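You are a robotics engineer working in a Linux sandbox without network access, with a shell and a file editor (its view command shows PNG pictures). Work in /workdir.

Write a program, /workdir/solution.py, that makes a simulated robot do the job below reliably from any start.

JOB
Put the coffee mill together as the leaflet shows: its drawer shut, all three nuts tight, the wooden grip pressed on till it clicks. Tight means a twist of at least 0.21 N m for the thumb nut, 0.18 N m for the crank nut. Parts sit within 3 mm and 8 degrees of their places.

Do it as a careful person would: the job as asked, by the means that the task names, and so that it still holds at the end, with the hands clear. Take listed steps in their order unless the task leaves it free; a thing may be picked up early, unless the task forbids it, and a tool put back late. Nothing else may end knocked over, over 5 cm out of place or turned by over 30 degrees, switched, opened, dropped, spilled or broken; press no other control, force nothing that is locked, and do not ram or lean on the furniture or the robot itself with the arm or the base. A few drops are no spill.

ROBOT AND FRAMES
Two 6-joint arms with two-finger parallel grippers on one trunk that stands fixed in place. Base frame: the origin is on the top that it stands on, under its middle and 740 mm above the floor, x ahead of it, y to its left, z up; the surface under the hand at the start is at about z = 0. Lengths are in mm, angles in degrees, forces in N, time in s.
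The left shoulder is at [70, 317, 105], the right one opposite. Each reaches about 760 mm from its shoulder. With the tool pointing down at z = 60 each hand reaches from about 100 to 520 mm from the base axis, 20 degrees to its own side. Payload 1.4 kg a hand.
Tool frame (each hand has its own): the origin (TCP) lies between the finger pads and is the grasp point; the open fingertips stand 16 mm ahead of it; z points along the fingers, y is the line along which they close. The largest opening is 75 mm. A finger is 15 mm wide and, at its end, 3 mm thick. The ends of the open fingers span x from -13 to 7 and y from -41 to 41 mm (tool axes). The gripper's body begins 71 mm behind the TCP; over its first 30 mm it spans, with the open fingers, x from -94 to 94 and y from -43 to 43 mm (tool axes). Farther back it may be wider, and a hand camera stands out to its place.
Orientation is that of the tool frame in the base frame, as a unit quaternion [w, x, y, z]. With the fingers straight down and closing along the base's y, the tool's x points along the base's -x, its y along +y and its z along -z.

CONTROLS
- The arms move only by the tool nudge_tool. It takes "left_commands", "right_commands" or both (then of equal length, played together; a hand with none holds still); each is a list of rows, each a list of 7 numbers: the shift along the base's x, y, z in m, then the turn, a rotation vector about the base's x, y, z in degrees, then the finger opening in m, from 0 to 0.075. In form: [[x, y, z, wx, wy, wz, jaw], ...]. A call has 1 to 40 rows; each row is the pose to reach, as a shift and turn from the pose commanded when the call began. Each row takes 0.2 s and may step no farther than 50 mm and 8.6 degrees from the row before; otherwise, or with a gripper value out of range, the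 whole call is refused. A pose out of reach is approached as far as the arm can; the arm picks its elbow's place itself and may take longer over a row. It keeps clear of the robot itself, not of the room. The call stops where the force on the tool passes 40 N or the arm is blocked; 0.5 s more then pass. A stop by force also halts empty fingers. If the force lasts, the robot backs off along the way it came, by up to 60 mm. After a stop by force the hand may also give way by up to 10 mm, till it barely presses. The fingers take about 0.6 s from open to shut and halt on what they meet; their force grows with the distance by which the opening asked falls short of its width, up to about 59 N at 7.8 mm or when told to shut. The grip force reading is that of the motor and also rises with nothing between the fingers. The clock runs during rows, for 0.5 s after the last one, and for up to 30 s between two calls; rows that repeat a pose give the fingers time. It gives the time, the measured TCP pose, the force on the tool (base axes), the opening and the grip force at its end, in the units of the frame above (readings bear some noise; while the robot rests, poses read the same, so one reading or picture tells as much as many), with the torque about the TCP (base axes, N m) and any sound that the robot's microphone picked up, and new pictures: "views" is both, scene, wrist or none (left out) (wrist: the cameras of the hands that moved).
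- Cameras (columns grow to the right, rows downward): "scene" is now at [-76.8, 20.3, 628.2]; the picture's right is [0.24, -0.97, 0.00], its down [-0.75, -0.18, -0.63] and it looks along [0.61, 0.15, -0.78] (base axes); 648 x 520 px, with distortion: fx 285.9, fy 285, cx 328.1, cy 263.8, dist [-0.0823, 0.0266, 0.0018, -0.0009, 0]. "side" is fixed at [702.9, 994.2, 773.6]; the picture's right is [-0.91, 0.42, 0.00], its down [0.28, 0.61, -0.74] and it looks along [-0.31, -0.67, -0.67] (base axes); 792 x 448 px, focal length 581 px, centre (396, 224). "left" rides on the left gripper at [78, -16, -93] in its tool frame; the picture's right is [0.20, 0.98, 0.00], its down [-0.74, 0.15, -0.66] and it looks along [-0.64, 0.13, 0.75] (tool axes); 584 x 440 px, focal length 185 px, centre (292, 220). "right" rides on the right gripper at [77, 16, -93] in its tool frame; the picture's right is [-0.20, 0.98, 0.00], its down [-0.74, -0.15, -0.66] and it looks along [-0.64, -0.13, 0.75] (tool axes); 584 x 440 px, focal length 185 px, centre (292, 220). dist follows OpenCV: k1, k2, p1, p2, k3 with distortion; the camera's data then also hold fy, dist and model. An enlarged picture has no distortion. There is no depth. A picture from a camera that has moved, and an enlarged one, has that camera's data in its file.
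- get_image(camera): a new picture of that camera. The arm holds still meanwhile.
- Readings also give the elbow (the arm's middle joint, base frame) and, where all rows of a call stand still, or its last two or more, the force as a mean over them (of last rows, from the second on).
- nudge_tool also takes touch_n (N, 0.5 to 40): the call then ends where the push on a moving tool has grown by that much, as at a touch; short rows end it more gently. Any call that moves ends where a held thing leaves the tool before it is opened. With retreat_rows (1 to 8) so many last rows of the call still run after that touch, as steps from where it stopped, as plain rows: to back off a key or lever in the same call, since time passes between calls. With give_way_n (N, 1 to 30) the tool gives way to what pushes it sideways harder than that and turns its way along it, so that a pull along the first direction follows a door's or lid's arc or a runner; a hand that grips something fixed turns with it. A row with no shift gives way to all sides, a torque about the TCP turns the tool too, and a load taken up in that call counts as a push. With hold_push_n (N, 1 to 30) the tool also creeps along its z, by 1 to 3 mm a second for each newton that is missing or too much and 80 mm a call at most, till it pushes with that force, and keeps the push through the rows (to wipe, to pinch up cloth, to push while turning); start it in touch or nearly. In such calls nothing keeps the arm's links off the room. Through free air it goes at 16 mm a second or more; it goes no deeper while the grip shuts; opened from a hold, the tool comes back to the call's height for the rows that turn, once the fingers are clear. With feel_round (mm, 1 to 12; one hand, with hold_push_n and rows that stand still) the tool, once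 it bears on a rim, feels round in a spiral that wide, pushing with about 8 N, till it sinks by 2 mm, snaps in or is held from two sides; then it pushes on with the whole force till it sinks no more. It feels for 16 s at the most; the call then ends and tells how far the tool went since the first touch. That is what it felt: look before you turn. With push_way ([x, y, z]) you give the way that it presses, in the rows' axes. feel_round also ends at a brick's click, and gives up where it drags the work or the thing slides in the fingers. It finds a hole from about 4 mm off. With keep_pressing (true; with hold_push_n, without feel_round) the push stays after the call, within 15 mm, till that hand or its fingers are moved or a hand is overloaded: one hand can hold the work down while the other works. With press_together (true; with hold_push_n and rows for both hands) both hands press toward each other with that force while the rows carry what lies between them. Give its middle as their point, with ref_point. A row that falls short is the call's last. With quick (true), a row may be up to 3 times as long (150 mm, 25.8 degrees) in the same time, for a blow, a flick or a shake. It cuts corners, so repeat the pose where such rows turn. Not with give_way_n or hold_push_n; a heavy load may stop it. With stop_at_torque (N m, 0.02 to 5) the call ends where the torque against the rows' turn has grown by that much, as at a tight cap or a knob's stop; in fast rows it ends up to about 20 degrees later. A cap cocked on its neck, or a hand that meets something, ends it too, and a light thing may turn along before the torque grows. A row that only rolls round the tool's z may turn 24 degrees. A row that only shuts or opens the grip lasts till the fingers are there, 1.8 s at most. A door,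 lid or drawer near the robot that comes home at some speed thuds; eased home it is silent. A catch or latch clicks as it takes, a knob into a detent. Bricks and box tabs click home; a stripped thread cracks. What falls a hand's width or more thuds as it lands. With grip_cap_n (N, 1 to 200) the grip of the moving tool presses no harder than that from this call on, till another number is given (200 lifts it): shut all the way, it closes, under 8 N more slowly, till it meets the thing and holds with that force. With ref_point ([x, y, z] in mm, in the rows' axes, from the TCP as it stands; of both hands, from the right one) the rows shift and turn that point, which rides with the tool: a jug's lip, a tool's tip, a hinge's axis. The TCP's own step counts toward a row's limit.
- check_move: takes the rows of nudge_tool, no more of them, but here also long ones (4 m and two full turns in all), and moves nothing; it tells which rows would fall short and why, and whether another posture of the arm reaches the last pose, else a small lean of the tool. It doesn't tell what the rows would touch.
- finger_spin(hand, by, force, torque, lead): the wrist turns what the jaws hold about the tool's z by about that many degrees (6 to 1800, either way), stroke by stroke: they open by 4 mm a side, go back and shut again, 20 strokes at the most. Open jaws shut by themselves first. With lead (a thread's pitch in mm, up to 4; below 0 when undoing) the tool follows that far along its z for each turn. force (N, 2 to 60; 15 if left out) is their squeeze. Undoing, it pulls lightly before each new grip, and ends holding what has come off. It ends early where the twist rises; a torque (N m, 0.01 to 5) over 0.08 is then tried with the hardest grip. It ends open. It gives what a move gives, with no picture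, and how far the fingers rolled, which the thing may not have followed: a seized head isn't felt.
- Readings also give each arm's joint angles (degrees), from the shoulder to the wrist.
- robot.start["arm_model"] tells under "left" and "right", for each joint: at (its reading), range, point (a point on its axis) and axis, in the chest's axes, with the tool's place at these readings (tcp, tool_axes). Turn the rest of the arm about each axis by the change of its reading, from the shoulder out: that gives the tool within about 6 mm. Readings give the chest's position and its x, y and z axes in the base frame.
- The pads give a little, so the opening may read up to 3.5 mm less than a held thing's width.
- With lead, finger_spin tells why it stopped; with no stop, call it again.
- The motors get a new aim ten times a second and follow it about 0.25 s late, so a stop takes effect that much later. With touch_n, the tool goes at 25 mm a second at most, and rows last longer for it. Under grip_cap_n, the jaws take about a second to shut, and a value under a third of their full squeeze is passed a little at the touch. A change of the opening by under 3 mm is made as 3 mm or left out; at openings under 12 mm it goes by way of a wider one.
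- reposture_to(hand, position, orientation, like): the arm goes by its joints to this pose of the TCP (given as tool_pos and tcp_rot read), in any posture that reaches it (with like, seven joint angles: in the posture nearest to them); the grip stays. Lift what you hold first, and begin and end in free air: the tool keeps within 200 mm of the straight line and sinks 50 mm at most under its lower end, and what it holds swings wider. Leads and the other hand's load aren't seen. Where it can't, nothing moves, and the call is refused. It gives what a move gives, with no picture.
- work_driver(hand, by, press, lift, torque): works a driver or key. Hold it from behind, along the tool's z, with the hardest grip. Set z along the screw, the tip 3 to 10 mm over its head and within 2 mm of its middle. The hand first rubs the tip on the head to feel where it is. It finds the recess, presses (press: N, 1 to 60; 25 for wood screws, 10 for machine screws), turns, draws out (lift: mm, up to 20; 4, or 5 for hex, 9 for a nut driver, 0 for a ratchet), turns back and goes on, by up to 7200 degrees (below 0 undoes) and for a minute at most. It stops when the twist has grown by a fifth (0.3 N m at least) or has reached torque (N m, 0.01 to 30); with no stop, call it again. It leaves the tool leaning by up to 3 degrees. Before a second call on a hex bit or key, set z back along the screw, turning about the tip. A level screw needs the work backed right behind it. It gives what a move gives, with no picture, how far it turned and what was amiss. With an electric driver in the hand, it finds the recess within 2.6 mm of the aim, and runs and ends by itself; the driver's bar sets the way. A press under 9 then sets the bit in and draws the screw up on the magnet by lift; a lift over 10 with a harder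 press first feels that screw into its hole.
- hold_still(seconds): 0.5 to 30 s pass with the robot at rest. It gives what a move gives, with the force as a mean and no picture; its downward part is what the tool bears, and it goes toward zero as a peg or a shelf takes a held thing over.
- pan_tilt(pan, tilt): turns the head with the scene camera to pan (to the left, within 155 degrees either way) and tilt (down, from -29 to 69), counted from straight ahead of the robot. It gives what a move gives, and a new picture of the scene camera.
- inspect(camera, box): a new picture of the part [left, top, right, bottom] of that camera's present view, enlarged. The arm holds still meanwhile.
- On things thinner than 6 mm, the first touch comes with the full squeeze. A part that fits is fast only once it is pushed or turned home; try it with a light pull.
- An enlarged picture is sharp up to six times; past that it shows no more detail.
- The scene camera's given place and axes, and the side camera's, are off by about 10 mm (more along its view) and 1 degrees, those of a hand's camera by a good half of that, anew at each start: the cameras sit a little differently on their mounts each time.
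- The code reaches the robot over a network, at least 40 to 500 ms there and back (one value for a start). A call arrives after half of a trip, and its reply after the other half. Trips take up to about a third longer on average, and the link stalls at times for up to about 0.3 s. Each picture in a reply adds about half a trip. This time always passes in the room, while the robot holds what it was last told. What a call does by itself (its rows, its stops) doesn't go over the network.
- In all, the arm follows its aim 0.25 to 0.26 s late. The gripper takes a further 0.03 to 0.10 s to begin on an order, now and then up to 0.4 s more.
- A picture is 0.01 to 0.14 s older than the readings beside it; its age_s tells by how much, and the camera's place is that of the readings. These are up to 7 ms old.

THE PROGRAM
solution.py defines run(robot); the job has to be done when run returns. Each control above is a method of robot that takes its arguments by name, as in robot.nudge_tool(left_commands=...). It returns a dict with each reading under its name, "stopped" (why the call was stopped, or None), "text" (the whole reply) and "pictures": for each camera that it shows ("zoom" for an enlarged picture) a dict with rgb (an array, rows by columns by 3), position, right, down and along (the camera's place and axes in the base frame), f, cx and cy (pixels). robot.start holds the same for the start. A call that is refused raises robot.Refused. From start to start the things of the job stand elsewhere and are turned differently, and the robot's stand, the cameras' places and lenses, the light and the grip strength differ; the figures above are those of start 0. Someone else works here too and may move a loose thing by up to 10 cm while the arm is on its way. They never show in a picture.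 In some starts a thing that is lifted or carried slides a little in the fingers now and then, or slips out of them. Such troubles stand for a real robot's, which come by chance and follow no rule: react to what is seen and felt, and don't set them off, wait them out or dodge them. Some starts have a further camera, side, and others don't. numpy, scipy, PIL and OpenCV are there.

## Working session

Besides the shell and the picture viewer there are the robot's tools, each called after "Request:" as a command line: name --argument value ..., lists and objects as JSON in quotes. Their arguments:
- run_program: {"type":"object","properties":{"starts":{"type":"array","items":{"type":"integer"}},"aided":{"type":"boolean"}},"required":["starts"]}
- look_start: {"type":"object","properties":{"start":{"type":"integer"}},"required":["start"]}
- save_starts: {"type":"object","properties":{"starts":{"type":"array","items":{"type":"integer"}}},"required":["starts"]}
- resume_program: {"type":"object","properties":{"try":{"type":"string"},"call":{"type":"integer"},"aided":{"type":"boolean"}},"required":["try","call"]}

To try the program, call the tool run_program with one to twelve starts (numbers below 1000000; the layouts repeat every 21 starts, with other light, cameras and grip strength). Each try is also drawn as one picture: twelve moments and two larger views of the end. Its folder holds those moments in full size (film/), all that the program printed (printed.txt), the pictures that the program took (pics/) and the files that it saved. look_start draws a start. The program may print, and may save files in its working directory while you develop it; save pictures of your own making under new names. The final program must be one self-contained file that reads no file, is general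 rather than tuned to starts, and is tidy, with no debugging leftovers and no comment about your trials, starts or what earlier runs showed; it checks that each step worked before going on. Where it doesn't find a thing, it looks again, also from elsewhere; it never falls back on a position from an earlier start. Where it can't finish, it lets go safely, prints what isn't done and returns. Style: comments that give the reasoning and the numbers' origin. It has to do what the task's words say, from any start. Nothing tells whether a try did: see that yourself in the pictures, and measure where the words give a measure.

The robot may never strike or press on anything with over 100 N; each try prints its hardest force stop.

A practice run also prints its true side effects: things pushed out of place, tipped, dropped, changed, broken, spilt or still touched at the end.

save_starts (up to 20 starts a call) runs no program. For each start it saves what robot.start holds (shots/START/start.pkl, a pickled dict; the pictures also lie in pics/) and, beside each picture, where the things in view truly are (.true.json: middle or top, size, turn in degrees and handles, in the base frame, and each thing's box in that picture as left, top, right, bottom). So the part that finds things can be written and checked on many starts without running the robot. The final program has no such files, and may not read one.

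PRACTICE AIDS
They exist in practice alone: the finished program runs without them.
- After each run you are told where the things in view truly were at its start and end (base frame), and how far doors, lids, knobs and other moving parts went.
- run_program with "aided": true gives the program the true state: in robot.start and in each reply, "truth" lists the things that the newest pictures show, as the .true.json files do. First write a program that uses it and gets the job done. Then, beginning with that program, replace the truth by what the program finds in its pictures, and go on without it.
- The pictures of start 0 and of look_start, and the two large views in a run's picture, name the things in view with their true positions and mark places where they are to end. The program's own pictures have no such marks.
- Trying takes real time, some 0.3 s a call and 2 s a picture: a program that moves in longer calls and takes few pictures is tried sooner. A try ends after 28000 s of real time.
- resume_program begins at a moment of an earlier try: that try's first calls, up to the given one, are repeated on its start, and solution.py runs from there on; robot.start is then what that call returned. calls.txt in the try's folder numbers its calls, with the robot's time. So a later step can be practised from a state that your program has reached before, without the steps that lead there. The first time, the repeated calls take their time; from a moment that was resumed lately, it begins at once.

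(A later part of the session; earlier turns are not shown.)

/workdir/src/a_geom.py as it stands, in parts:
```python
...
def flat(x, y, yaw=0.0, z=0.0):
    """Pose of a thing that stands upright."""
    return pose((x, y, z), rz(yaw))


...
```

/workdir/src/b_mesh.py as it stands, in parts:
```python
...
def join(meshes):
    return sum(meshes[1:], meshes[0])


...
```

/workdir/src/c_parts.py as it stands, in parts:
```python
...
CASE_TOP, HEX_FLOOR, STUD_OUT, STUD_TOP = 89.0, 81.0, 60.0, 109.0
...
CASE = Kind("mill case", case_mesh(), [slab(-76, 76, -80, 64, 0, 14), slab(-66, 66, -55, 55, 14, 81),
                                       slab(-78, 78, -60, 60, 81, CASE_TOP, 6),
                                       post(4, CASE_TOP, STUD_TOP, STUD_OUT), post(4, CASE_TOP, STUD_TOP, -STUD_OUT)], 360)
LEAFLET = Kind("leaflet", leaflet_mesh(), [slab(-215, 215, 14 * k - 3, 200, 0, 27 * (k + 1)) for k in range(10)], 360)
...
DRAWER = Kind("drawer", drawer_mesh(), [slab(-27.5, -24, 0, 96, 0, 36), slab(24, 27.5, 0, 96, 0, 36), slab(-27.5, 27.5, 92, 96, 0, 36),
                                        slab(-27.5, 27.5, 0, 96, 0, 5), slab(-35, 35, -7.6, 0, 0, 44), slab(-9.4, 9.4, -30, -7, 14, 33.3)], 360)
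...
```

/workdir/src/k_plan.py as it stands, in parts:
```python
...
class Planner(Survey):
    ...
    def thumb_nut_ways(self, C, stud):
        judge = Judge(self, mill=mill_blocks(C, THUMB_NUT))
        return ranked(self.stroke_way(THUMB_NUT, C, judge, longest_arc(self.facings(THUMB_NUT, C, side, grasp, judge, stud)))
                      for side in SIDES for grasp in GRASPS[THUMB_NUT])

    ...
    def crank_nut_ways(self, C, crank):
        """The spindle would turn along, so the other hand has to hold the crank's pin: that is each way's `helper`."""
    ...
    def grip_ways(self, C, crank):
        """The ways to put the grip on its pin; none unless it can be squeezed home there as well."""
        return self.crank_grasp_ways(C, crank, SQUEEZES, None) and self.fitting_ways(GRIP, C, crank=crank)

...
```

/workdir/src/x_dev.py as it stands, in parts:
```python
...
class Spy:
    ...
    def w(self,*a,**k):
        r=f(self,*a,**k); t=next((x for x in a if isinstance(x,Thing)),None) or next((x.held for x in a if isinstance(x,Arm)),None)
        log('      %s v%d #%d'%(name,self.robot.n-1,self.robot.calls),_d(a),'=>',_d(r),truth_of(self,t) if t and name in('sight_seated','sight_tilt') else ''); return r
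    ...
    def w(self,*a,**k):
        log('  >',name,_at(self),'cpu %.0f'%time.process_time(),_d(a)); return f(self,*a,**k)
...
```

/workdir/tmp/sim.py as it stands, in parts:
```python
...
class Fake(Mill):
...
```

```bash
cd /workdir && cat src/h_bench.py src/g_rig.py
```

```text
# --------------------------------------------------------------------------------------
# The bench: where the things are, and looking at them with the hand cameras.
# --------------------------------------------------------------------------------------

class Thing:
    """A part. It lies loose on the table, is held by an arm, or sits in the case."""

    def __init__(self, kind, T, bench):
        self.kind, self.bench, self.lying = kind, bench, T
        self.seat = self.holder = None          # its pose in the case's frame; the arm that holds it
        self.turned = 0.0                       # how far a nut has been screwed on
        self.doubt = 5.0                        # how far off its place on the table may be
        self.faint = False                      # whether it was made out only poorly, or in part
        self.unsure = False                     # whether it is being looked for elsewhere, too

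    def placed(self, x=None):
        """Its pose under a state of the calibration."""
        bearings = self.bench.bearings
        if self.holder:
            return bearings.tool(self.holder.side, self.holder.q, x) @ self.holder.hold
        if self.kind is CASE:
            return bearings.case(x)
        return self.lying if self.seat is None else bearings.case(x) @ self.seat

    T = property(placed)

    @property
    def middle(self):
        return apply(self.T, self.kind.middle)

    @property
    def loose(self):
        """Whether it may be picked up and put aside."""
        return self.seat is None and not self.holder and not self.in_block and self.kind not in (CASE, BLOCK, LEAFLET)

    @property
    def in_block(self):
        return self.kind is SPINDLE and self.seat is None and not self.holder and tilt_of(self.lying) < 20

    def blocks(self):
        if tilt_of(self.T) < 20:
            return placed_blocks(self.kind.blocks, flat(*self.T[:2, 3], yaw_of(self.T), self.T[2, 3]))
        # Tipped over, it takes up the box that holds it.
        frame = flat(*self.middle[:2], heading(self.T[:3, 2]))
        points = apply(inv(frame) @ self.T, self.kind.mesh.points)
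        return placed_blocks([slab(*np.c_[points.min(0), points.max(0)].ravel())], frame)


def levelled(kind, T, rough):
    """A fitted pose, turned about its middle till it lies as the rough one does."""
    about = apply(rough, kind.middle)
    if tilt_of(rough) > 60:
        turn = heading(T[:3, 2]) - heading(rough[:3, 2])
    else:
        turn = yaw_of(T) - yaw_of(rough) if kind.period else 0
    return shifted(turned(rough, turn * Z, about), apply(T, kind.middle) - about)


def on_the_table(view, kind, T, rough):
    """A fitted pose, levelled and moved along the line of sight till it is as low as the rough one."""
    eye, middle = view.camera[:3, 3], apply(T, kind.middle)
    return shifted(levelled(kind, T, rough), (middle - eye) * (apply(rough, kind.middle) - middle)[2] / (middle - eye)[2])


class Bench(Rig):
    def __init__(self, robot):
        super().__init__(robot)
        self.things = []
        self.table_tints = {name: table_tint(View(picture)) for name, picture in self.lenses.items()}
        self.shunned = []                   # (side, tool pose, cost) of ways that were barred or went wrong
        self.front_evidence = 0.0           # how much better the case has fitted than its mirror image

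    def surroundings(self):
        """Blocks to keep out of, besides the things."""
        return []

    def the(self, kind):
        return next(thing for thing in self.things if thing.kind is kind)

    def arm_balls(self, side, q, gap):
        """A whole arm, more coarsely."""
        links, T = link_balls(side, q)
        hand = hand_balls(gap, self.bearings.mount(side)[:3, 3])[::-3]
        return np.vstack([links, np.c_[apply(T, hand[:, :3]), hand[:, 3] + 5]])

    def room(self, arm, skip=(), extra=()):
        other = arm.other
        blocks = [thing.blocks() for thing in self.things if thing not in skip and thing is not arm.held]
        return Room(arm.side, self.bearings.mount(arm.side)[:3, 3], blocks + list(extra),
                    self.arm_balls(other.side, other.true_q, other.gap), self.surroundings())

    def travel(self, arm, T, jaw=None, pace=1.0):
        """Go to a pose by a path that keeps clear of everything."""
        load = None
        if arm.held:
            load = balls_of(arm.held.kind)
            load[:, :3] = apply(arm.hold, load[:, :3])
        goal = solve_arm(arm.side, T)
        path = None if goal is None else self.room(arm).path(arm.true_q, goal, arm.gap if jaw is None else max(arm.gap, jaw), load)
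        if path is None:
            raise Trouble("there is no free path")
        arm.follow(path, pace, jaw, rest=1)

    def others_than(self, *things, near=None):
        """The meshes that may hide something near a point."""
        return [(other.kind.mesh, other.T) for other in self.things
                if other not in things and norm((other.middle - near)[:2]) < 140 + other.kind.radius]

    def look(self, name, points=None, around=0.0):
        return self.blank_arms(super().look(name, points, around))

    def look_at(self, thing, name, around):
        return self.look(name, apply(thing.T, thing.kind.mesh.points), max(around, thing.kind.margin))

    def blank_arms(self, view):
        for side, arm in self.arms.items():
            links, T = link_balls(side, arm.true_q)
            hand = hand_balls(arm.gap, self.bearings.mount(side)[:3, 3])
            hand[:, :3] = apply(T, hand[:, :3])
            for balls in (links[:5], links[4:6], links[5:10]) + (() if side == view.name else (links[9:], hand[:-8], hand[-8:])):
                fill(view.blind, view, (balls[:, None, :3] + balls[:, 3:, None] * SPHERE).reshape(-1, 3), grow=4)
        return view

    def colours(self, view, without=()):
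        """A view's colours, with the robot and the known things covered."""
        colours = Colours(view, self.table_tints[view.name])
        for mesh in view.hiders:
            fill(colours.covered, view, apply(view.camera, mesh.points), mesh.faces, 1.5)
        for mesh in FIXTURES:
            fill(colours.covered, view, mesh.points, grow=5)
        for thing in self.things:
            if thing not in without:
                self.cover(colours, thing)
        return colours

    @staticmethod
    def cover(colours, thing):
        mesh = thing.kind.mesh
        if thing.kind is LEAFLET:
            fill(colours.covered, colours.view, apply(thing.T, np.vstack([mesh.points, [(-210, 195, 0), (210, 195, 0)]])), grow=8)
        else:
            fill(colours.covered, colours.view, apply(thing.T, mesh.points), mesh.faces, 3.5)

    def spare(self, name, thing):
        """Millimetres to leave around a thing so that it is surely in an enlarged picture."""
        doubt = self.bearings.doubt(Viewpoint(name, self.given(name), self.bearings), thing.placed, thing.middle)
        return 4 + 3 * math.sqrt(np.trace(doubt[:3, :3]) / 3)

    def sight_case(self, name, least=0.45):
        """Learn from a picture of the case. Gives the fit, or None."""
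        case = self.the(CASE)
        view = self.look_at(case, name, self.spare(name, case))
        others = self.others_than(case, near=case.middle)
        fit = self.bearings.learn(view, CASE.mesh, self.bearings.case, others, least=least)
        if fit and self.front_evidence < 0.5 and not any(thing.seat is not None for thing in self.things):
            # Only the plinth, the label and the drawer's opening tell its front from its back.
            both = [refine([view], CASE.mesh, fit.T @ flat(0, 0, turn), spread(0.5, 0.2), case.middle, others) for turn in (0, 180)]
            self.front_evidence += both[0].cover - both[1].cover
            if self.front_evidence < 0:
                self.bearings.x[Bearings.PLACE[2]] += 180
                self.front_evidence *= -1
        return fit

    def sight_fingers(self, arm):
        """Learn the camera's mount from a picture of the fingers."""
        tips = [(x, y * (arm.gap / 2 + 8), z) for x, z in ((0, 15), (0, -35), (-35, -30)) for y in (-1, 1)]
        view = self.look(arm.side, apply(arm.T, tips), 14)
        view.hiders = []
        return self.bearings.learn(view, finger_mesh(arm.gap), lambda x: self.bearings.tool(arm.side, view.given, x),
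                                   noise=spread(0.5, 0.3), least=0.6)

    def sight_loose(self, thing, name):
        """Fit a thing on the table about where it is thought to be. Gives the view and the fit, or None."""
        kind, T = thing.kind, thing.T
        view = self.look_at(thing, name, self.spare(name, thing) + 2.5 * thing.doubt)
        colours, others = self.colours(view, [thing]), self.others_than(thing, near=thing.middle)
        blurred = self.bearings.doubt(view, thing.placed, thing.middle)

        def fitted(guess, prior):
            # Far from the case, a hand may be up to 5 mm higher or lower than the calibration has it.
            fits = [locate(view, kind.mesh, guess, prior + spread((0, 0, up), (up / 8, up / 8, 0)), apply(guess, kind.middle), others, tries=4, restarts=6)
                    for up in ((0.3,) if name == "scene" else (0.8, 4))]
            return fits[-1] if fits[-1].cover > fits[0].cover + 0.06 or fits[0].strain > 4 else fits[0]

        def guesses():
            yield T, blurred + spread((thing.doubt, thing.doubt, 0), (0.2, 0.2, 1.5 * thing.doubt))
            # Failing that, its colours show where to begin.
            stance = pose(-T[:3, 3] * (1, 1, 0)) @ T
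            for blob in colours.blobs()[:4] if thing.loose else ():
                if colours.area(kind.paint, blob) > 0.2 * kind.paint_area:
                    for _, guess in colours.guess(kind, stance, blob)[:2]:
                        yield guess, blurred / 4 + spread((2, 2, 1), (0.2, 0.2, 6))

        for fit in itertools.starmap(fitted, guesses()):
            # The spindle is too thin to show a colour.
            if fit.cover > 0.4 and fit.strain < 6 and (kind is SPINDLE or colours.agreement(kind.mesh, fit.T)[0][0] > 0.3):
                return view, fit
        return None

    def sight_seated(self, thing, name, shift, turn):
        """Fit a part that is on the mill, allowing it so much play. Gives the fit, or None."""
        kind = thing.kind
        view = self.look_at(thing, name, 8 + 2.5 * np.max(shift))
        pivot = thing.T[:3, 3]
        prior = self.bearings.doubt(view, thing.placed, pivot) + spread(shift, turn, self.bearings.case()) + spread(0.7, 0.2)
        fit = locate(view, kind.mesh, thing.T, prior, pivot, self.others_than(thing, near=thing.middle), tries=4, restarts=6)
        return fit if fit.cover > 0.4 and fit.count > 40 and fit.strain < 5 else None

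    def sight_spindle(self, name):
        """The spindle leans by up to 5 degrees, most of all under the crank. Gives its top as the
        rings and the hub around it show it, or None."""
        stack = [thing for thing in self.things if thing.kind in (SPINDLE, GRIND_RING, LOCK_RING, CRANK) and thing.seat is not None]
        C = self.bearings.case()
        mesh = join([SPINDLE_END] + [(CRANK_HUB if thing.kind is CRANK else thing.kind.mesh).at(pose((0, 0, FITTINGS[thing.kind].seat)))
                                     for thing in stack if thing.kind is not SPINDLE])
        view, foot = self.look(name, apply(C, mesh.points), 25), apply(C, (0, 0, SPINDLE_FOOT))
        prior = self.bearings.doubt(view, self.bearings.case, foot) + spread(1.2, (1.2, 1.2, 0))
        fit = locate(view, mesh, C, prior, foot, self.others_than(*stack, near=foot), tries=4, restarts=8)
        return apply(fit.T, (0, 0, SPINDLE_TOP)) if fit.cover > 0.4 and fit.strain < 5 else None

    def sight_held(self, arm, slip=1.0, tilt=3.0):
        """Measure how the thing sits in the fingers. The pads fix its sideways place, but it
        may have slid on them or turned about the line on which they close."""
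        thing = arm.held
        view = self.look_at(thing, arm.side, 4 + 4 * slip)
        prior = spread((0.15 * slip, 0.6, 1.5 * slip), (1.0, tilt * slip, 1.5), rz(heading(arm.T[:3, 1]) - 90))
        fit = locate(view, thing.kind.mesh, thing.T, prior, apply(arm.T, (0, 0, 8)), self.others_than(thing, near=thing.middle),
                     tries=3, restarts=6)
        if fit.cover < 0.4:
            return None
        arm.hold = inv(arm.T) @ fit.T
        return fit

    def sight_tilt(self, arm):
        """A hand's own camera hardly tells whether a thin rod tilts toward it, so another one is asked."""
        thing, pivot, closing = arm.held, apply(arm.T, (0, 0, 8)), arm.T[:3, 1]
        for name in ("scene", arm.other.side):
            view = self.look_at(thing, name, 12)
            prior = self.bearings.doubt(view, thing.placed, pivot) + spread(1.0, (0.3, 3, 0.3), rz(heading(closing) - 90))
            fit = locate(view, thing.kind.mesh, thing.T, prior, pivot, self.others_than(thing, near=thing.middle), tries=4, restarts=4)
            if fit.cover > 0.5 and closing @ fit.covariance[3:, 3:] @ closing < 1:
                arm.hold = inv(arm.T) @ turned(thing.T, closing * (fit.step[3:] @ closing), pivot)
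                self.sight_held(arm, tilt=0.3)
                return fit
        return None


# --------------------------------------------------------------------------------------
# The robot. Callers give and get true poses; the calibration turns them into readings.
# --------------------------------------------------------------------------------------

class Trouble(Exception):
    """A step didn't work as planned."""


class Barred(Trouble):
    """The controller wouldn't go where a plan leads; nothing has been tried yet."""


class Arm:
    def __init__(self, side, rig):
        self.side, self.rig = side, rig
        self.q = self.read = self.aim = None                   # read joints and pose, commanded pose
        self.gap = self.buckled = None                         # read opening; whether the elbow is bent the wrong way
        self.jaw = 75.0                                        # commanded opening
        self.held = self.hold = self.grasp = None              # the thing, its pose in the tool frame, how it was taken

    def take(self, reply):
        w, *xyz = reply[self.side + "_tcp_rot"]
        R = Rotation.from_quat([*xyz, w]).as_matrix()
        joints = joints_from_reading(self.side, reply[self.side + "_joint angles"])
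        by_joints, self.buckled = forward(self.side, joints), joints[2] < FOREARM_BEND - 3
        # Both readings of the orientation are rounded, so their mean is better than either.
        self.read = pose(reply[self.side + "_tool_pos"], between(pose(R=R), by_joints, 0.5)[:3, :3])
        q = solve_arm(self.side, self.read)
        self.q, self.gap = joints if q is None else q, reply[self.side + "_finger_gap"]
        if self.aim is None:
            self.aim = self.read

    @property
    def T(self):
        return self.rig.bearings.tool(self.side, self.q)

    @property
    def other(self):
        return self.rig.arms[SIDES[self.side == "left"]]

    @property
    def true_q(self):
        return self.q + self.rig.bearings.bend(self.side, self.q)

    @property
    def aimed(self):
        """The true pose that the present command stands for."""
        q = solve_arm(self.side, self.aim)
        return self.rig.bearings.tool(self.side, self.q if q is None else q)

    def command_for(self, T):
        q = solve_arm(self.side, T)
        q = None if q is None else self.rig.bearings.reading_for(self.side, q)
        if q is None or q[2] < FOREARM_BEND + 7:
            raise Trouble("a pose is out of reach")
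        return forward(self.side, q)

    def rows(self, aims, jaws):
        return {self.side + "_commands": [[float(v) for v in (*(A[:3, 3] - self.aim[:3, 3]) / 1000, *rotvec(A @ inv(self.aim)), np.clip(jaw, 0, 75) / 1000)]
                                          for A, jaw in zip(aims, jaws)]}

    def may_reach(self, T, jaw):
        return "no clear posture" not in self.rig.robot.check_move(**self.rows([self.command_for(T)], [jaw]))["text"]

    def play(self, aims, jaws=None, pressing=False, **options):
        """Send commanded poses as rows, with an opening for each. Only a stop on torque is no trouble."""
        jaws = np.broadcast_to(self.jaw if jaws is None else jaws, len(aims))
        for first in range(0, len(aims), 40):
            part = slice(first, first + 40)
            try:
                reply = self.rig.take(self.rig.robot.nudge_tool(**self.rows(aims[part], jaws[part]), **options))
            except self.rig.robot.Refused as refusal:
                raise Trouble(f"a move was refused: {refusal}") from refusal
            self.aim, self.jaw = aims[part][-1], float(jaws[part][-1])
            distance, angle = apart(self.aim, self.read)
            if reply["stopped"] or distance > 70 or "out of reach" in reply["text"] and (angle > 20 or not pressing and distance > 15):
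                self.aim = self.read
                if "stop_at_torque" in options and re.search("torque|twist", reply["stopped"] or ""):
                    break
                raise Trouble(reply["stopped"] or ("the arm would meet the robot" if "would meet" in reply["text"] else "the arm couldn't follow"))
        return reply

    def glide(self, aims, pace=1.0, jaw=None, rest=0):
        """Run through commanded poses, easing in and out. At pace 1 a row is 40 mm or 7.5 degrees."""
        aims = [self.aim] + list(aims)
        marks = np.cumsum([0] + [max(d / 40, a / 7.5, 1e-6) for d, a in map(apart, aims, aims[1:])]) / pace
        rows = []
        for start, end in itertools.pairwise(np.linspace(0, marks[-1], math.ceil(marks[-1] / 33) + 1)):
            count = math.ceil(end - start + min(2.0, 1.5 * (end - start)))
            speeds = np.minimum(1, np.minimum(np.arange(count) + 1, count - np.arange(count)) / 3)
            for mark in start + (end - start) * np.cumsum(speeds) / speeds.sum():
                k = min(max(np.searchsorted(marks, mark), 1), len(aims) - 1)
                rows.append(between(aims[k - 1], aims[k], (mark - marks[k - 1]) / (marks[k] - marks[k - 1])))
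        if self.q[2] < FOREARM_BEND + 18:
            # From a straight arm the controller may bend the elbow either way, which shows after some 10 mm.
            count = next((k for k, q in enumerate(solve_arm(self.side, T) for T in rows) if q is not None and q[2] > FOREARM_BEND + 22), 0)
            if count:
                self.play(rows[:count], jaw)
                rows = rows[count:]
        self.unbuckle()
        return self.play(rows + rows[-1:] * rest, jaw)

    def unbuckle(self):
        if self.buckled:
            *xyz, w = Rotation.from_matrix(self.read[:3, :3]).as_quat()
            self.rig.take(self.rig.robot.reposture_to(hand=self.side, position=self.read[:3, 3].tolist(), orientation=[float(v) for v in (w, *xyz)],
                                                      like=reading_from_joints(self.side, self.q)))
            self.aim = self.read

    def line(self, *poses, speed=100, jaw=None, rest=0):
        """Straight lines through true poses, at up to `speed` mm/s."""
        return self.glide([self.command_for(T) for T in poses], speed / 200, jaw, rest)

    def follow(self, path, pace=1.0, jaw=None, rest=0):
        """Along a path of true joint angles."""
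        dense = [a + (b - a) * share for a, b in itertools.pairwise(path)
                 for share in np.linspace(0, 1, math.ceil(np.abs(b - a).max() / 4) + 2)[1:]]
        return self.glide([forward(self.side, self.rig.bearings.reading_for(self.side, q)) for q in dense], pace, jaw, rest)

    def trim(self, share=1.0):
        """Rows are relative, so a load's droop is made good by counting from where the hand is."""
        self.aim = between(self.aim, self.read, share)

    def grip(self, jaw, **options):
        return self.play([self.aim] * 2, jaw, **options)


class Rig:
    def __init__(self, robot):
        self.robot = robot
        self.arms = {side: Arm(side, self) for side in SIDES}
        self.take(robot.start)
        self.lenses = dict(robot.start["pictures"])
        self.bearings = Bearings({side: inv(self.arms[side].read) @ camera_pose(self.lenses[side]) for side in SIDES})

    def take(self, reply):
        for arm in self.arms.values():
            if arm.side + "_tool_pos" in reply:
                arm.take(reply)
        return reply

    def turn_head(self, pan, tilt):
        reply = self.take(self.robot.pan_tilt(pan=float(pan), tilt=float(np.clip(tilt, -29, 69))))
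        self.lenses["scene"] = reply["pictures"]["scene"]

    def given(self, name):
        return camera_pose(self.lenses["scene"]) if name == "scene" else self.arms[name].q.copy()

    def box_around(self, name, points):
        """The box of that camera's picture that holds these points, of the picture's own shape."""
        lens = self.lenses[name]
        size = vec(*lens["rgb"].shape[1::-1])
        if points is None:
            return [0, 0, *size]
        local = apply(inv(self.bearings.camera(name, self.given(name))), points)
        rays = np.clip(local[:, :2] / np.maximum(local[:, 2:], 10), -1.7, 1.7)
        k1, k2 = lens.get("dist", (0, 0))[:2]
        squares = (rays ** 2).sum(1, keepdims=True)
        at = rays * (1 + k1 * squares + k2 * squares ** 2) * lens["f"] + (lens["cx"], lens["cy"])
        low, high = np.clip(at.min(0), 0, size), np.clip(at.max(0), 0, size)
        half = size / 2 * np.clip(((high - low) / size).max(), 1 / 6, 1)      # sharp up to six times
        middle = np.clip((low + high) / 2, half, size - half)
        return [*(middle - half), *(middle + half)]

    def look(self, name, points=None, around=0.0):
        """A picture, enlarged to show these points with `around` mm to spare."""
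        if points is not None:
            points = np.atleast_2d(points)
            points = (points[::len(points) // 200 + 1, None] + around * np.vstack([np.eye(3), -np.eye(3)])).reshape(-1, 3)
        box = [float(v) for v in self.box_around(name, points)]
        picture = self.robot.inspect(camera=name, box=box)["pictures"]["zoom"]
        given = camera_pose(picture) if name == "scene" else self.given(name)
        view = View(picture, self.bearings.camera(name, given))
        view.name, view.given = name, given
        if name != "scene":
            view.hiders = [finger_mesh(self.arms[name].gap).at(inv(self.bearings.mount(name)))]
        return view

    def renew(self, view):
        """Bring a view's camera pose up to date with the calibration."""
        view.camera = self.bearings.camera(view.name, view.given)
        return view
```

```bash
cd /workdir && cat tmp/sim.py simall tmp/why.py; cat src/x_dev.py; grep -n "def blobs" -A32 src/d_wcolour.py
```

```text
"""Kinematic dry run of the whole job with perfect sight."""
from tmp.fake import *
import traceback
LEAF=pickle.load(open('/workdir/tmp/leaf.pkl','rb'))
def true_pose(t):
    k,off=NAMES[t['name']]
    if k is GRIP: return flat(*t['centre'][:2],t['yaw'])@pose(-apply(GRIP.stances[0],GRIP.middle)*(1,1,0))@GRIP.stances[0]
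    return flat(*t['centre'][:2],t['yaw'],t['foot_top_z'][0])@pose((*off,0))
OUT=[]
def say(*a): OUT.append(' '.join(map(str,a))); V and print(*a,flush=True)
class Fake(Mill):
    def __init__(s,k,jig=0):
        T,table,start,mounts=LEAF[k]; s.robot=None; s.arms={x:Arm(x,s) for x in SIDES}; s.take(start); s.bearings=Bearings(mounts); s.things=[]; s.table=table; s.clock=0; s.width={}; s.refuted=[]; s.shunned=[]; s.under_way=None
        rng=np.random.default_rng(jig); G=flat(*rng.normal(0,6,2),rng.normal(0,1)) if jig else np.eye(4)
        for t in L[str(k)]:
            th=Thing(NAMES[t['name']][0],G@true_pose(t),s); s.things.append(th)
            if th.kind is CASE: s.bearings.forget_case(th.lying,1,1)
            if th.kind is SPINDLE: s.things.append(Thing(BLOCK,flat(*th.lying[:2,3],yaw_of(th.lying)),s))
        s.things.append(Thing(LEAFLET,T,s))
    def survey(s):
        for arm in s.arms.values():
            arm.line(shifted(arm.T,20*Z)); arm.follow([arm.true_q,solve_arm(arm.side,parked(arm.side,arm.q[0]))],rest=1)
        s.park()
    def check_things(s): s.clock+=1.5
    def find_case(s,name): s.clock+=1; return True
    def sight_loose(s,t,name): s.clock+=1; return (None,Fit(t.T))
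    def lay(s,*a): pass
    def sight_tilt(s,*a): pass
    def sight_seated(s,t,*a): s.clock+=1; return Fit(t.T)
    def sight_held(s,arm,*a,**k): s.clock+=1; return Fit(arm.held.T)
    def close_on(s,arm,grasp,*a,**k): s.width[arm.side]=grasp.width; return Mill.close_on(s,arm,grasp,*a,**k)
    def sight_spindle(s,n): return None
    def reach_crank(s,way): s.width[way.side]=way.grasp.width; say('      crank hold',D(way),'crank %.0f'%s.crank); return Mill.reach_crank(s,way)
    def rake(s,t,way): s.width[way.side]=0; say('      RAKE',t.kind.name,D(way),t.middle[:2],way.extra); Mill.rake(s,t,way)
    def stroked(s,nut,*a): s.turns=nut.turned/360
    def screw(s,nut,way,helper=None): say('      screw',D(way)); s.turns=0; s.span=way.extra; Mill.screw(s,nut,way,helper)
    def take_thing(s,t,way): say('      take',t.kind.name,D(way),t.middle[:2]); Mill.take_thing(s,t,way)
    def put_down(s,way): say('      PUT DOWN',s.arms[way.side].held.kind.name,way.goal[:2,3]); Mill.put_down(s,way)
    def slide_case(s,way): say('      SLIDE',D(way),s.bearings.case()[:2,3],round(yaw_of(s.bearings.case())),'->',way.goal[:2,3],round(yaw_of(way.goal))); Mill.slide_case(s,way)
    def swing_crank(s,g,b): say('      SWING %.0f'%s.crank,g); Mill.swing_crank(s,g,b)
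    def troubled(s,t): say('   TROUBLE',t,[f.name for f in traceback.extract_tb(t.__traceback__)][1:])
def D(x): return '(%s lean %.0f sc %.0f %s)'%(x.side,math.degrees(math.acos(np.clip(-x.grasp.tool[2,2],-1,1))),x.score,x.extra if np.isscalar(x.extra) else '')
def play(self,aims,jaws=None,pressing=False,**o):
    b=self.rig; jaws=np.broadcast_to(self.jaw if jaws is None else jaws,len(aims)); b.clock+=0.2*len(aims)+0.8; prev=self.aim; f=3 if o.get('quick') else 1
    who=[x.name for x in traceback.extract_stack()][-5:-1]
    for A in aims:
        d,a=apart(prev,A); prev=A
        if d>50*f or a>8.6*f: say('   STEP TOO LONG',round(d),round(a,1),who)
        if slack(self.side,A)<-4 : say('   REACH',round(slack(self.side,A)),who); break
    self.aim=self.read=aims[-1]; self.q=solve_arm(self.side,self.aim); self.jaw=float(jaws[-1])
    if self.jaw>self.gap or self.jaw>b.width.get(self.side,0): self.gap=self.jaw
    else: self.gap=max(b.width.get(self.side,0)-1,0)
    self.buckled=False
    other=self.other; g=least_gap(b.arm_balls(self.side,self.true_q,self.gap),b.arm_balls(other.side,other.true_q,other.gap))
    if g<0: say('   ARMS TOUCH',round(g),who)
    return dict(text='click',stopped='torque' if 'stop_at_torque' in o and b.turns>6 else None)
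Arm.play=play
def may_reach(self,T,jaw):
    room=self.rig.room(self); c=room.crowding(room.balls(solve_arm(self.side,T),jaw)); return 55-c>float(os.environ.get('GAP',15))
Arm.may_reach=may_reach
g['print']=lambda *a:None
def go(k,jig=0):
    OUT.clear(); b=Fake(k,jig); t0=time.process_time(); ok=True
    for step in b.steps():
        say('  ',step[0],'%.0fs cpu %.0f'%(b.clock,time.process_time()-t0))
        try: b.insist(*step[1:])
        except Trouble as e: say('FAILED',step[0],e); ok=False; break
        except Exception: say('CRASH',traceback.format_exc()); ok=False; break
    if ok: b.stand_clear()
    txt='\n'.join(OUT); open(f'/workdir/tmp/sim{k}.txt','w').write(txt+'\n')
    print(k,'OK' if ok else OUT[-1][-600:],'sim %.0f cpu %.0f'%(b.clock,time.process_time()-t0),{w:txt.count(w) for w in ('PUT DOWN','RAKE','SLIDE','SWING','would meet','TROUBLE','TOO LONG','REACH','TOUCH') if w in txt},flush=True)
    return b
V=False
if __name__=='__main__':
    V=len(sys.argv)==2
    for k in sys.argv[1:]: go(*map(int,k.split(':')))
#!/bin/bash
cd /workdir; A=(); B=(); i=0; for k in "$@"; do if ((i%2)); then B+=($k); else A+=($k); fi; i=$((i+1)); done
./py tmp/sim.py "${A[@]}" "" > tmp/o1.txt 2>/dev/null & ./py tmp/sim.py "${B[@]}" "" > tmp/o2.txt 2>/dev/null; wait; cat tmp/o1.txt tmp/o2.txt | sort -n | cut -c1-200
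import sys; argv=sys.argv[1:]; sys.argv=sys.argv[:1]
from tmp.sim import *
def why(b,thing,grasps=None,n=3):
    J=Judge(b,[thing]); out=[]
    for side in SIDES:
        res=[]
        for gi,gr in enumerate(grasps or GRASPS[thing.kind]):
            for turn in likes(thing.kind,thing.T):
                tool=thing.T@turn@gr.tool; ps=[tool,backed_off(tool,40)]; sl=min(slack(side,T) for T in ps)
                if sl<1: res.append((-200+sl,gi,'slack')); continue
                gs=[J.rooms[side].gaps(q,J.rooms[side].balls(q,gr.opening)) for q in [solve_arm(side,T) for T in ps]]; gp=np.min(gs,0)
                res.append((round(gp.min(),1),gi,'ball %d/%d'%(gp.argmin(),len(gp)),round(heading(-tool[:3,0]))))
        print('  ',side,sorted(res,key=lambda r:-r[0])[:n])
def upto(k,n):
    b=Fake(k)
    for st in b.steps()[:n]: b.insist(*st[1:])
    return b


# ---- development only ----
import pickle, os, traceback
np.set_printoptions(precision=1,suppress=True,linewidth=220)
_LOG=open('log.txt','a')
_CALLS=open('replies.txt','a')
def log(*a):
    print(*a,file=_LOG,flush=True)
def truth_things(t):
    t=t['things'] if isinstance(t,dict) else t
    out={}
    for x in t: out[x['name']+('2' if x['name'] in out else '')]=x
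    return out
TRUTH={}; _T0=time.time()
class Spy:
    def __init__(s,robot):
        s._r=robot; s.start=robot.start; s.Refused=robot.Refused; s.n=0; s.calls=0; s.clock=0; s.truth=robot.start.get('truth'); s.last=robot.start
        if s.truth: TRUTH.update(truth_things(s.truth))
    def __getattr__(s,name):
        f=getattr(s._r,name)
        def call(**k):
            r=f(**k); s.calls+=1; s.clock=r.get('clock',s.clock)
            if 'left_tool_pos' in r: s.last=r
            if r.get('truth'): s.truth=r['truth']; TRUTH.update(truth_things(s.truth))
            extra=[l for l in r['text'].split('\n') if not l.startswith(('left_','right_','chest','clock','head pan','truth'))] if name not in('inspect','get_image') else []
            side='left' if 'left_commands' in k else 'right' if 'right_commands' in k else None
            print('#%d %.1f [%.0f] %s'%(s.calls,s.clock,time.time()-_T0,name),[len(v) if isinstance(v,list) else v for v in k.values()],[l[:400] for l in extra],
                  side and name!='check_move' and (side,r[side+'_tool_pos'],r[side+'_force'],r[side+'_finger_gap'],r[side+'_grasp_force'],r[side+'_joint angles']),file=_CALLS,flush=True)
            if r.get('stopped') or name!='check_move' and any(w in r['text'] for w in ('sound','heard','click','thud','crack','reach')): log('   !! #%d %.0fs %s'%(s.calls,s.clock,name),r.get('stopped'),[e[:200] for e in extra])
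            return r
        return call
_look=Rig.look
def _look2(self,name,points=None,around=0.0):
    v=_look(self,name,points,around); s=self.robot; v.n=s.n
    d=dict(f=v.f,cx=v.centre[0]+.5,cy=v.centre[1]+.5,camera=v.camera,name=name,given=v.given,x=self.bearings.x.copy(),P=self.bearings.P.astype(np.float32),mounts=self.bearings.mounts,truth=s.truth,call=s.calls,
           q={k:a.q for k,a in self.arms.items()},gap={k:a.gap for k,a in self.arms.items()},T={k:a.T for k,a in self.arms.items()},
           things=[(t.kind.name,t.T) for t in getattr(self,'things',[])],
           png=cv2.imencode('.jpg',v.rgb[...,::-1],[cv2.IMWRITE_JPEG_QUALITY,97])[1])
    pickle.dump(d,open('v%03d.pkl'%s.n,'wb')); s.n+=1
    return v
Rig.look=_look2
NAMES={'mill case':(CASE,(0,8)),'grounds drawer':(DRAWER,(0,-33.5)),'outer burr':(BURR,(0,0)),'steel spindle':(SPINDLE,(0,0)),'thrust washer':(WASHER,(0,0)),'cone burr':(CONE,(0,0)),'spindle sleeve':(SLEEVE,(0,0)),'red hopper':(HOPPER,(0,0)),'hopper cover':(COVER,(0,0)),'notched grind ring':(GRIND_RING,(0,0)),'lock ring':(LOCK_RING,(0,0)),'crank arm':(CRANK,(-34.5,0)),'thumb nut':(THUMB_NUT,(0,0)),'thumb nut2':(THUMB_NUT,(0,0)),'crank nut':(CRANK_NUT,(0,0)),'wooden crank grip':(GRIP,(0,0))}
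def true_pose(n,t=None):
    t=t or TRUTH[n]; k,off=NAMES[n]
    return flat(*t['centre'][:2],t['yaw'],t['foot_top_z'][0])@pose((*off,0))
def truth_of(b,thing):
    """the true pose of a thing in the true case's frame, from the newest picture"""
    c=[(norm(vec(*x['centre'])-thing.middle),x) for x in b.robot.truth or [] if x['name'] in NAMES and NAMES[x['name']][0] is thing.kind]
    if not c or 'mill case' not in TRUTH: return ''
    x=min(c,key=lambda c:c[0])[1]; T=inv(true_pose('mill case'))@true_pose(x['name'],x)
    return 'TRUE %s yaw %.0f tilt %s'%(T[:3,3],yaw_of(T),x['tilt'])
def _d(x):
    if isinstance(x,Thing): return x.kind.name
    if isinstance(x,Kind): return x.name
    if isinstance(x,Arm): return x.side
    if isinstance(x,Way): return 'way(%s lean %.0f w%.0f score %.0f extra %s blk %s)'%(x.side,math.degrees(math.acos(np.clip(-x.grasp.tool[2,2],-1,1))),x.grasp.width,x.score,x.extra if np.isscalar(x.extra) else '',[t.kind.name for t in x.blockers])
    if isinstance(x,Fit): return 'fit(%.2f n%d s%.1f %s)'%(x.cover,x.count,x.strain,x.step)
    if isinstance(x,np.ndarray) and x.size==3: return str(x)
    if isinstance(x,tuple): return ' '.join(map(_d,x)).strip()
    if isinstance(x,(str,bool,type(None))): return str(x)
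    if isinstance(x,(int,float)): return '%.1f'%x
    return ''
def _at(b): return '#%d %.0fs'%(b.robot.calls,b.robot.clock)
def _after(cls,name):
    f=getattr(cls,name)
    def w(self,*a,**k):
        r=f(self,*a,**k); t=next((x for x in a if isinstance(x,Thing)),None) or next((x.held for x in a if isinstance(x,Arm)),None)
        log('      %s v%d #%d'%(name,self.robot.n-1,self.robot.calls),_d(a),'=>',_d(r),truth_of(self,t) if t and name in('sight_seated','sight_tilt') else ''); return r
    setattr(cls,name,w)
def _before(cls,name):
    f=getattr(cls,name)
    def w(self,*a,**k):
        log('  >',name,_at(self),'cpu %.0f'%time.process_time(),_d(a)); return f(self,*a,**k)
    setattr(cls,name,w)
for _n in ('sight_case','sight_fingers','sight_loose','sight_seated','sight_held','sight_tilt','sight_spindle'): _after(Bench,_n)
for _n in ('take_thing','put_down','rake','slide_case','clear','put_away','find_all','confirm','forget','reach_crank','screw','swing_crank','feel_in'): _before(Mill,_n)
_adopt=Survey.adopt
def _adopt2(self,t):
    _adopt(self,t); log('      FOUND',t.kind.name,t.middle,'%.0f'%yaw_of(t.T),'v%d'%(self.robot.n-1))
Survey.adopt=_adopt2
_sink=Hands.sink
def _sink2(self,arm,T,*a,**k):
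    C=inv(self.bearings.case()); H=arm.hold if arm.held else np.eye(4); p0=(C@arm.T@H)[:3,3]; r=_sink(self,arm,T,*a,**k)
    log('        sink #%d'%self.robot.calls,r,p0,'->',(C@arm.T@H)[:3,3],'short %.1f'%(arm.T[2,3]-T[2,3]),'F',self.robot.last[arm.side+'_force']); return r
Hands.sink=_sink2
def _stroked(self,nut,arm,helper,tight,angle):
    k=self.k=getattr(self,'k',0)+1 if nut.turned>130 else 0
    if self.robot.truth and (tight or k%6==2): self.robot.get_image(camera='scene')
    log('        stroke',k,_at(self),'twist %.2f gap %.1f turned %.2f %s %.0f'%(self.robot.last[arm.side+'_torque'][2],arm.gap,nut.turned/360,'TIGHT' if tight else '',angle),'lag',(arm.aimed-arm.T)[:3,3],'%.1f'%rotvec(arm.aim@inv(arm.read))[2],'z %.1f'%nut.seat[2,3],helper and (helper.aimed-helper.T)[:3,3] if helper else '',truth_of(self,nut) if tight or k%6==2 else '')
Mill.stroked=_stroked
def _troubled(self,t):
    log('  TROUBLE',_at(self),t,[f.name for f in traceback.extract_tb(t.__traceback__)][1:])
    if not isinstance(t,Trouble): log('CRASH',traceback.format_exc())
Mill.troubled=_troubled
def _shared():
    g=globals(); out={n:v for n,v in g.items() if isinstance(v,(Kind,type)) and n[0]!='_'}
    for k,gs in GRASPS.items(): out.update({'%s/%d'%(k.name,i):x for i,x in enumerate(gs+SHIFTS.get(k,[]))})
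    return out
def dump(b,tag):
    b.take(b.robot.hold_still(seconds=0.5)); ids={id(v):n for n,v in _shared().items()}; ids[id(b.robot)]='robot'
    class P(pickle.Pickler):
        def persistent_id(s,o): return ids.get(id(o))
    lenses=b.lenses; b.lenses={n:{k:(v if k!='rgb' else np.broadcast_to(np.uint8(0),v.shape[:2]+(0,))) for k,v in l.items()} for n,l in lenses.items()}
    P(open('state_%s.pkl'%tag,'wb')).dump((b,TRUTH,b.robot.calls,b.robot.n)); b.lenses=lenses
def load_state(f,robot):
    sh=_shared(); sh['robot']=robot
    class U(pickle.Unpickler):
        def persistent_load(s,n): return sh[n]
    b,t,robot.calls,robot.n=U(open(f,'rb')).load(); TRUTH.update(t)
    b.__dict__.setdefault('refuted',[])
    for x in b.things: x.__dict__.setdefault('faint',False)
    return b
def report(b):
    if not b.robot.truth: return
    b.robot.get_image(camera='scene')
    for t in b.things:
        if t.seat is not None: log('END',t.kind.name,truth_of(b,t))
def drive(b,first=0,last=99):
    steps=b.steps()
    try:
        for k,step in list(enumerate(steps))[first:last]:
            log('STEP',k,step[0],_at(b),'cpu %.0f'%time.process_time(),'real %.0f'%(time.time()-_T0)); b.insist(*step[1:]); dump(b,k+1); log('   state',k+1,'call',b.robot.calls)
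        log('ALL DONE',_at(b))
    except Trouble as e: log('FAILED',_at(b),e); print('FAILED',e)
    except Exception: log('CRASH',_at(b),traceback.format_exc()); print('CRASH'); return
    b.stand_clear(); report(b); import resource; log('FINISHED',_at(b),'rss',resource.getrusage(resource.RUSAGE_SELF).ru_maxrss//1024,'cpu %.0f'%time.process_time(),'real %.0f'%(time.time()-_T0))
def run(robot):
    drive(Mill(Spy(robot)))
76:    def blobs(self, least=50.0):
77-        """Patches of over `least` square mm that are neither table nor known, as pixels; largest first."""
78-        strange = ((self.like("table") < 0.4) & (self.covered == 0) & (self.beyond == 0)).astype(np.uint8)
79-        count, labels, stats, middles = cv2.connectedComponentsWithStats(cv2.morphologyEx(strange, cv2.MORPH_OPEN, np.ones((2, 2))))
80-        areas = stats[:, 4] * (self.view.local(self.view.on_level(middles, 0))[:, 2] / self.view.f) ** 2
81-        return [np.argwhere(labels == k)[:, ::-1] for k in 1 + np.argsort(-areas[1:]) if areas[k] > least]
82-
83-    def area(self, paint, blob):
84-        """The square mm of a blob that show a paint."""
85-        depth = self.view.local(self.view.on_level(blob.mean(0), 0))[2]
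86-        return self.like(paint)[blob[:, 1], blob[:, 0]].sum() * (depth / self.view.f) ** 2
87-
88-    def agreement(self, mesh, T, shifts=((0, 0),)):
89-        """How well a mesh's paints show where it is drawn, with bare table around it: up to 1, for
90-        each of these shifts in pixels. Also the share of it that is in sight."""
91-        view = self.view
92-        points, paints, _ = patches(view, mesh, T, count=70)
93-        known = np.isin(paints, list(PAINTS))
94-        inner, paints = view.project(apply(T, points[known])), paints[known]
95-        hull = cv2.convexHull(np.clip(view.project(apply(T, mesh.points)), -5000, 5000).astype(np.float32))[:, 0]
96-        if len(inner) < 5 or len(hull) < 3:
97-            return np.zeros(len(shifts)), np.zeros(len(shifts))
98-        ends = np.cumsum(np.linalg.norm(hull - np.roll(hull, 1, 0), axis=1))
99-        outer = np.column_stack([np.interp(np.arange(32) / 32 * ends[-1], ends, hull[:, k], period=ends[-1]) for k in (0, 1)])
100-        away = outer - outer.mean(0)
101-        lengths = np.linalg.norm(away, axis=1, keepdims=True) + 1e-9
102-        outer += away / lengths * (2 + 0.12 * lengths.mean())
103-
104-        def looked_up(at):
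105-            spots = np.round(at + np.asarray(shifts)[:, None]).astype(int)
106-            x, y = np.clip(spots, 0, view.size.astype(int) - 1).transpose(2, 0, 1)
107-            return x, y, view.inside(spots, 0) & (self.covered[y, x] == 0)
108-
```

```bash
cd /workdir && cat > tmp/t1.py <<'E'
from tmp.why import *
b=Fake(0); b.things=[t for t in b.things if t.kind is LEAFLET or t.kind is CASE or t.kind is DRAWER]+[]
b.surroundings=lambda:[]
b.things=[t for t in b.things if t.kind is not LEAFLET]
tt=[0,0,0]
for x in (250,330,410):
  for y in (-350,-250,-150,-50):
    row=[]
    for yaw in range(-180,180,30):
        C=flat(x,y,yaw); t0=time.process_time()
        gw=bool(b.grip_ways(C,0)); t1=time.process_time()
        nw=b.crank_nut_ways(C,0); t2=time.process_time()
        th=min(max((w.extra for w in b.thumb_nut_ways(C,s)),default=0) for s in (-STUD_OUT,STUD_OUT)); t3=time.process_time()
        tt[0]+=t1-t0; tt[1]+=t2-t1; tt[2]+=t3-t2
        row.append('%s%3d%s/%-3d'%('g' if gw else '-',max((w.extra for w in nw),default=0),nw[0].side[0] if nw else ' ',th))
    print(x,'%4d'%y,' '.join(row),flush=True)
print(tt)
print('        ',' '.join('%9d'%y for y in range(-180,180,30)))
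E
./py tmp/t1.py
```

```text
250 -350 g  0 /0   g  0 /0   -  0 /60  -  0 /60  -  0 /60  g  0 /0   g 60r/0   g 80r/0   g 90r/60  g 80r/60  g 60r/60  g  0 /0  
250 -250 g  0 /60  g  0 /0   g  0 /0   -  0 /60  g  0 /60  g 90r/60  g  0 /60  g 90r/0   g 90r/0   g 90r/60  g 90r/60  g 60r/60 
250 -150 g  0 /60  g  0 /60  g  0 /60  -  0 /100 g  0 /80  g  0 /60  g100r/60  g100r/60  g100r/60  g100r/100 g100r/80  g 90r/60 
250  -50 g 80r/60  g 70l/70  g 70l/100 -120l/120 g120l/100 g  0 /70  g  0 /60  g120r/70  g120r/100 g 50r/120 g 80r/100 g100r/70 
330 -350 g  0 /60  g  0 /60  g  0 /60  g  0 /60  g  0 /60  g  0 /60  g  0 /60  g120r/60  g100r/60  g100r/60  g 70r/60  g 50r/60 
330 -250 g 40r/60  g  0 /60  g  0 /70  g  0 /80  g  0 /60  g 50r/60  g  0 /60  g100r/60  g110r/70  g100r/80  g 80r/60  g 70r/60 
330 -150 g 60r/0   g 40l/50  g 80l/90  g 80l/100 g  0 /70  g  0 /60  g120r/0   g 40r/50  g 90r/90  g120r/100 g110r/70  g 90r/60 
330  -50 g 70r/0   g 80l/60  g110l/90  g  0 /120 g  0 /90  g110l/50  g  0 /0   g100r/60  g120r/90  g120r/120 g 50r/90  g  0 /50 
410 -350 g  0 /0   g  0 /0   g  0 /50  g  0 /60  g  0 /0   g  0 /0   g  0 /0   g 80r/0   g110r/50  g100r/60  g 80r/0   g 50r/0  
410 -250 g 40r/0   g  0 /0   g  0 /0   g  0 /70  g  0 /50  g  0 /0   g100r/0   g120r/0   g 70r/0   g110r/70  g100r/50  g 70r/0  
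410 -150 g 50r/0   g  0 /0   g  0 /70  g  0 /100 g  0 /60  g 50r/0   g 50r/0   g 70r/0   g 80r/70  g100r/100 g 90r/60  g 80r/0  
410  -50 g 60r/0   g 50l/40  g 90l/80  g 90l/110 g 90l/70  g 90l/40  g  0 /0   g 90r/40  g 90r/80  g110r/110 g110r/70  g 90r/40 
[22.06322869699997, 60.612922364, 42.29289822799995]
              -180      -150      -120       -90       -60       -30         0        30        60        90       120       150
```

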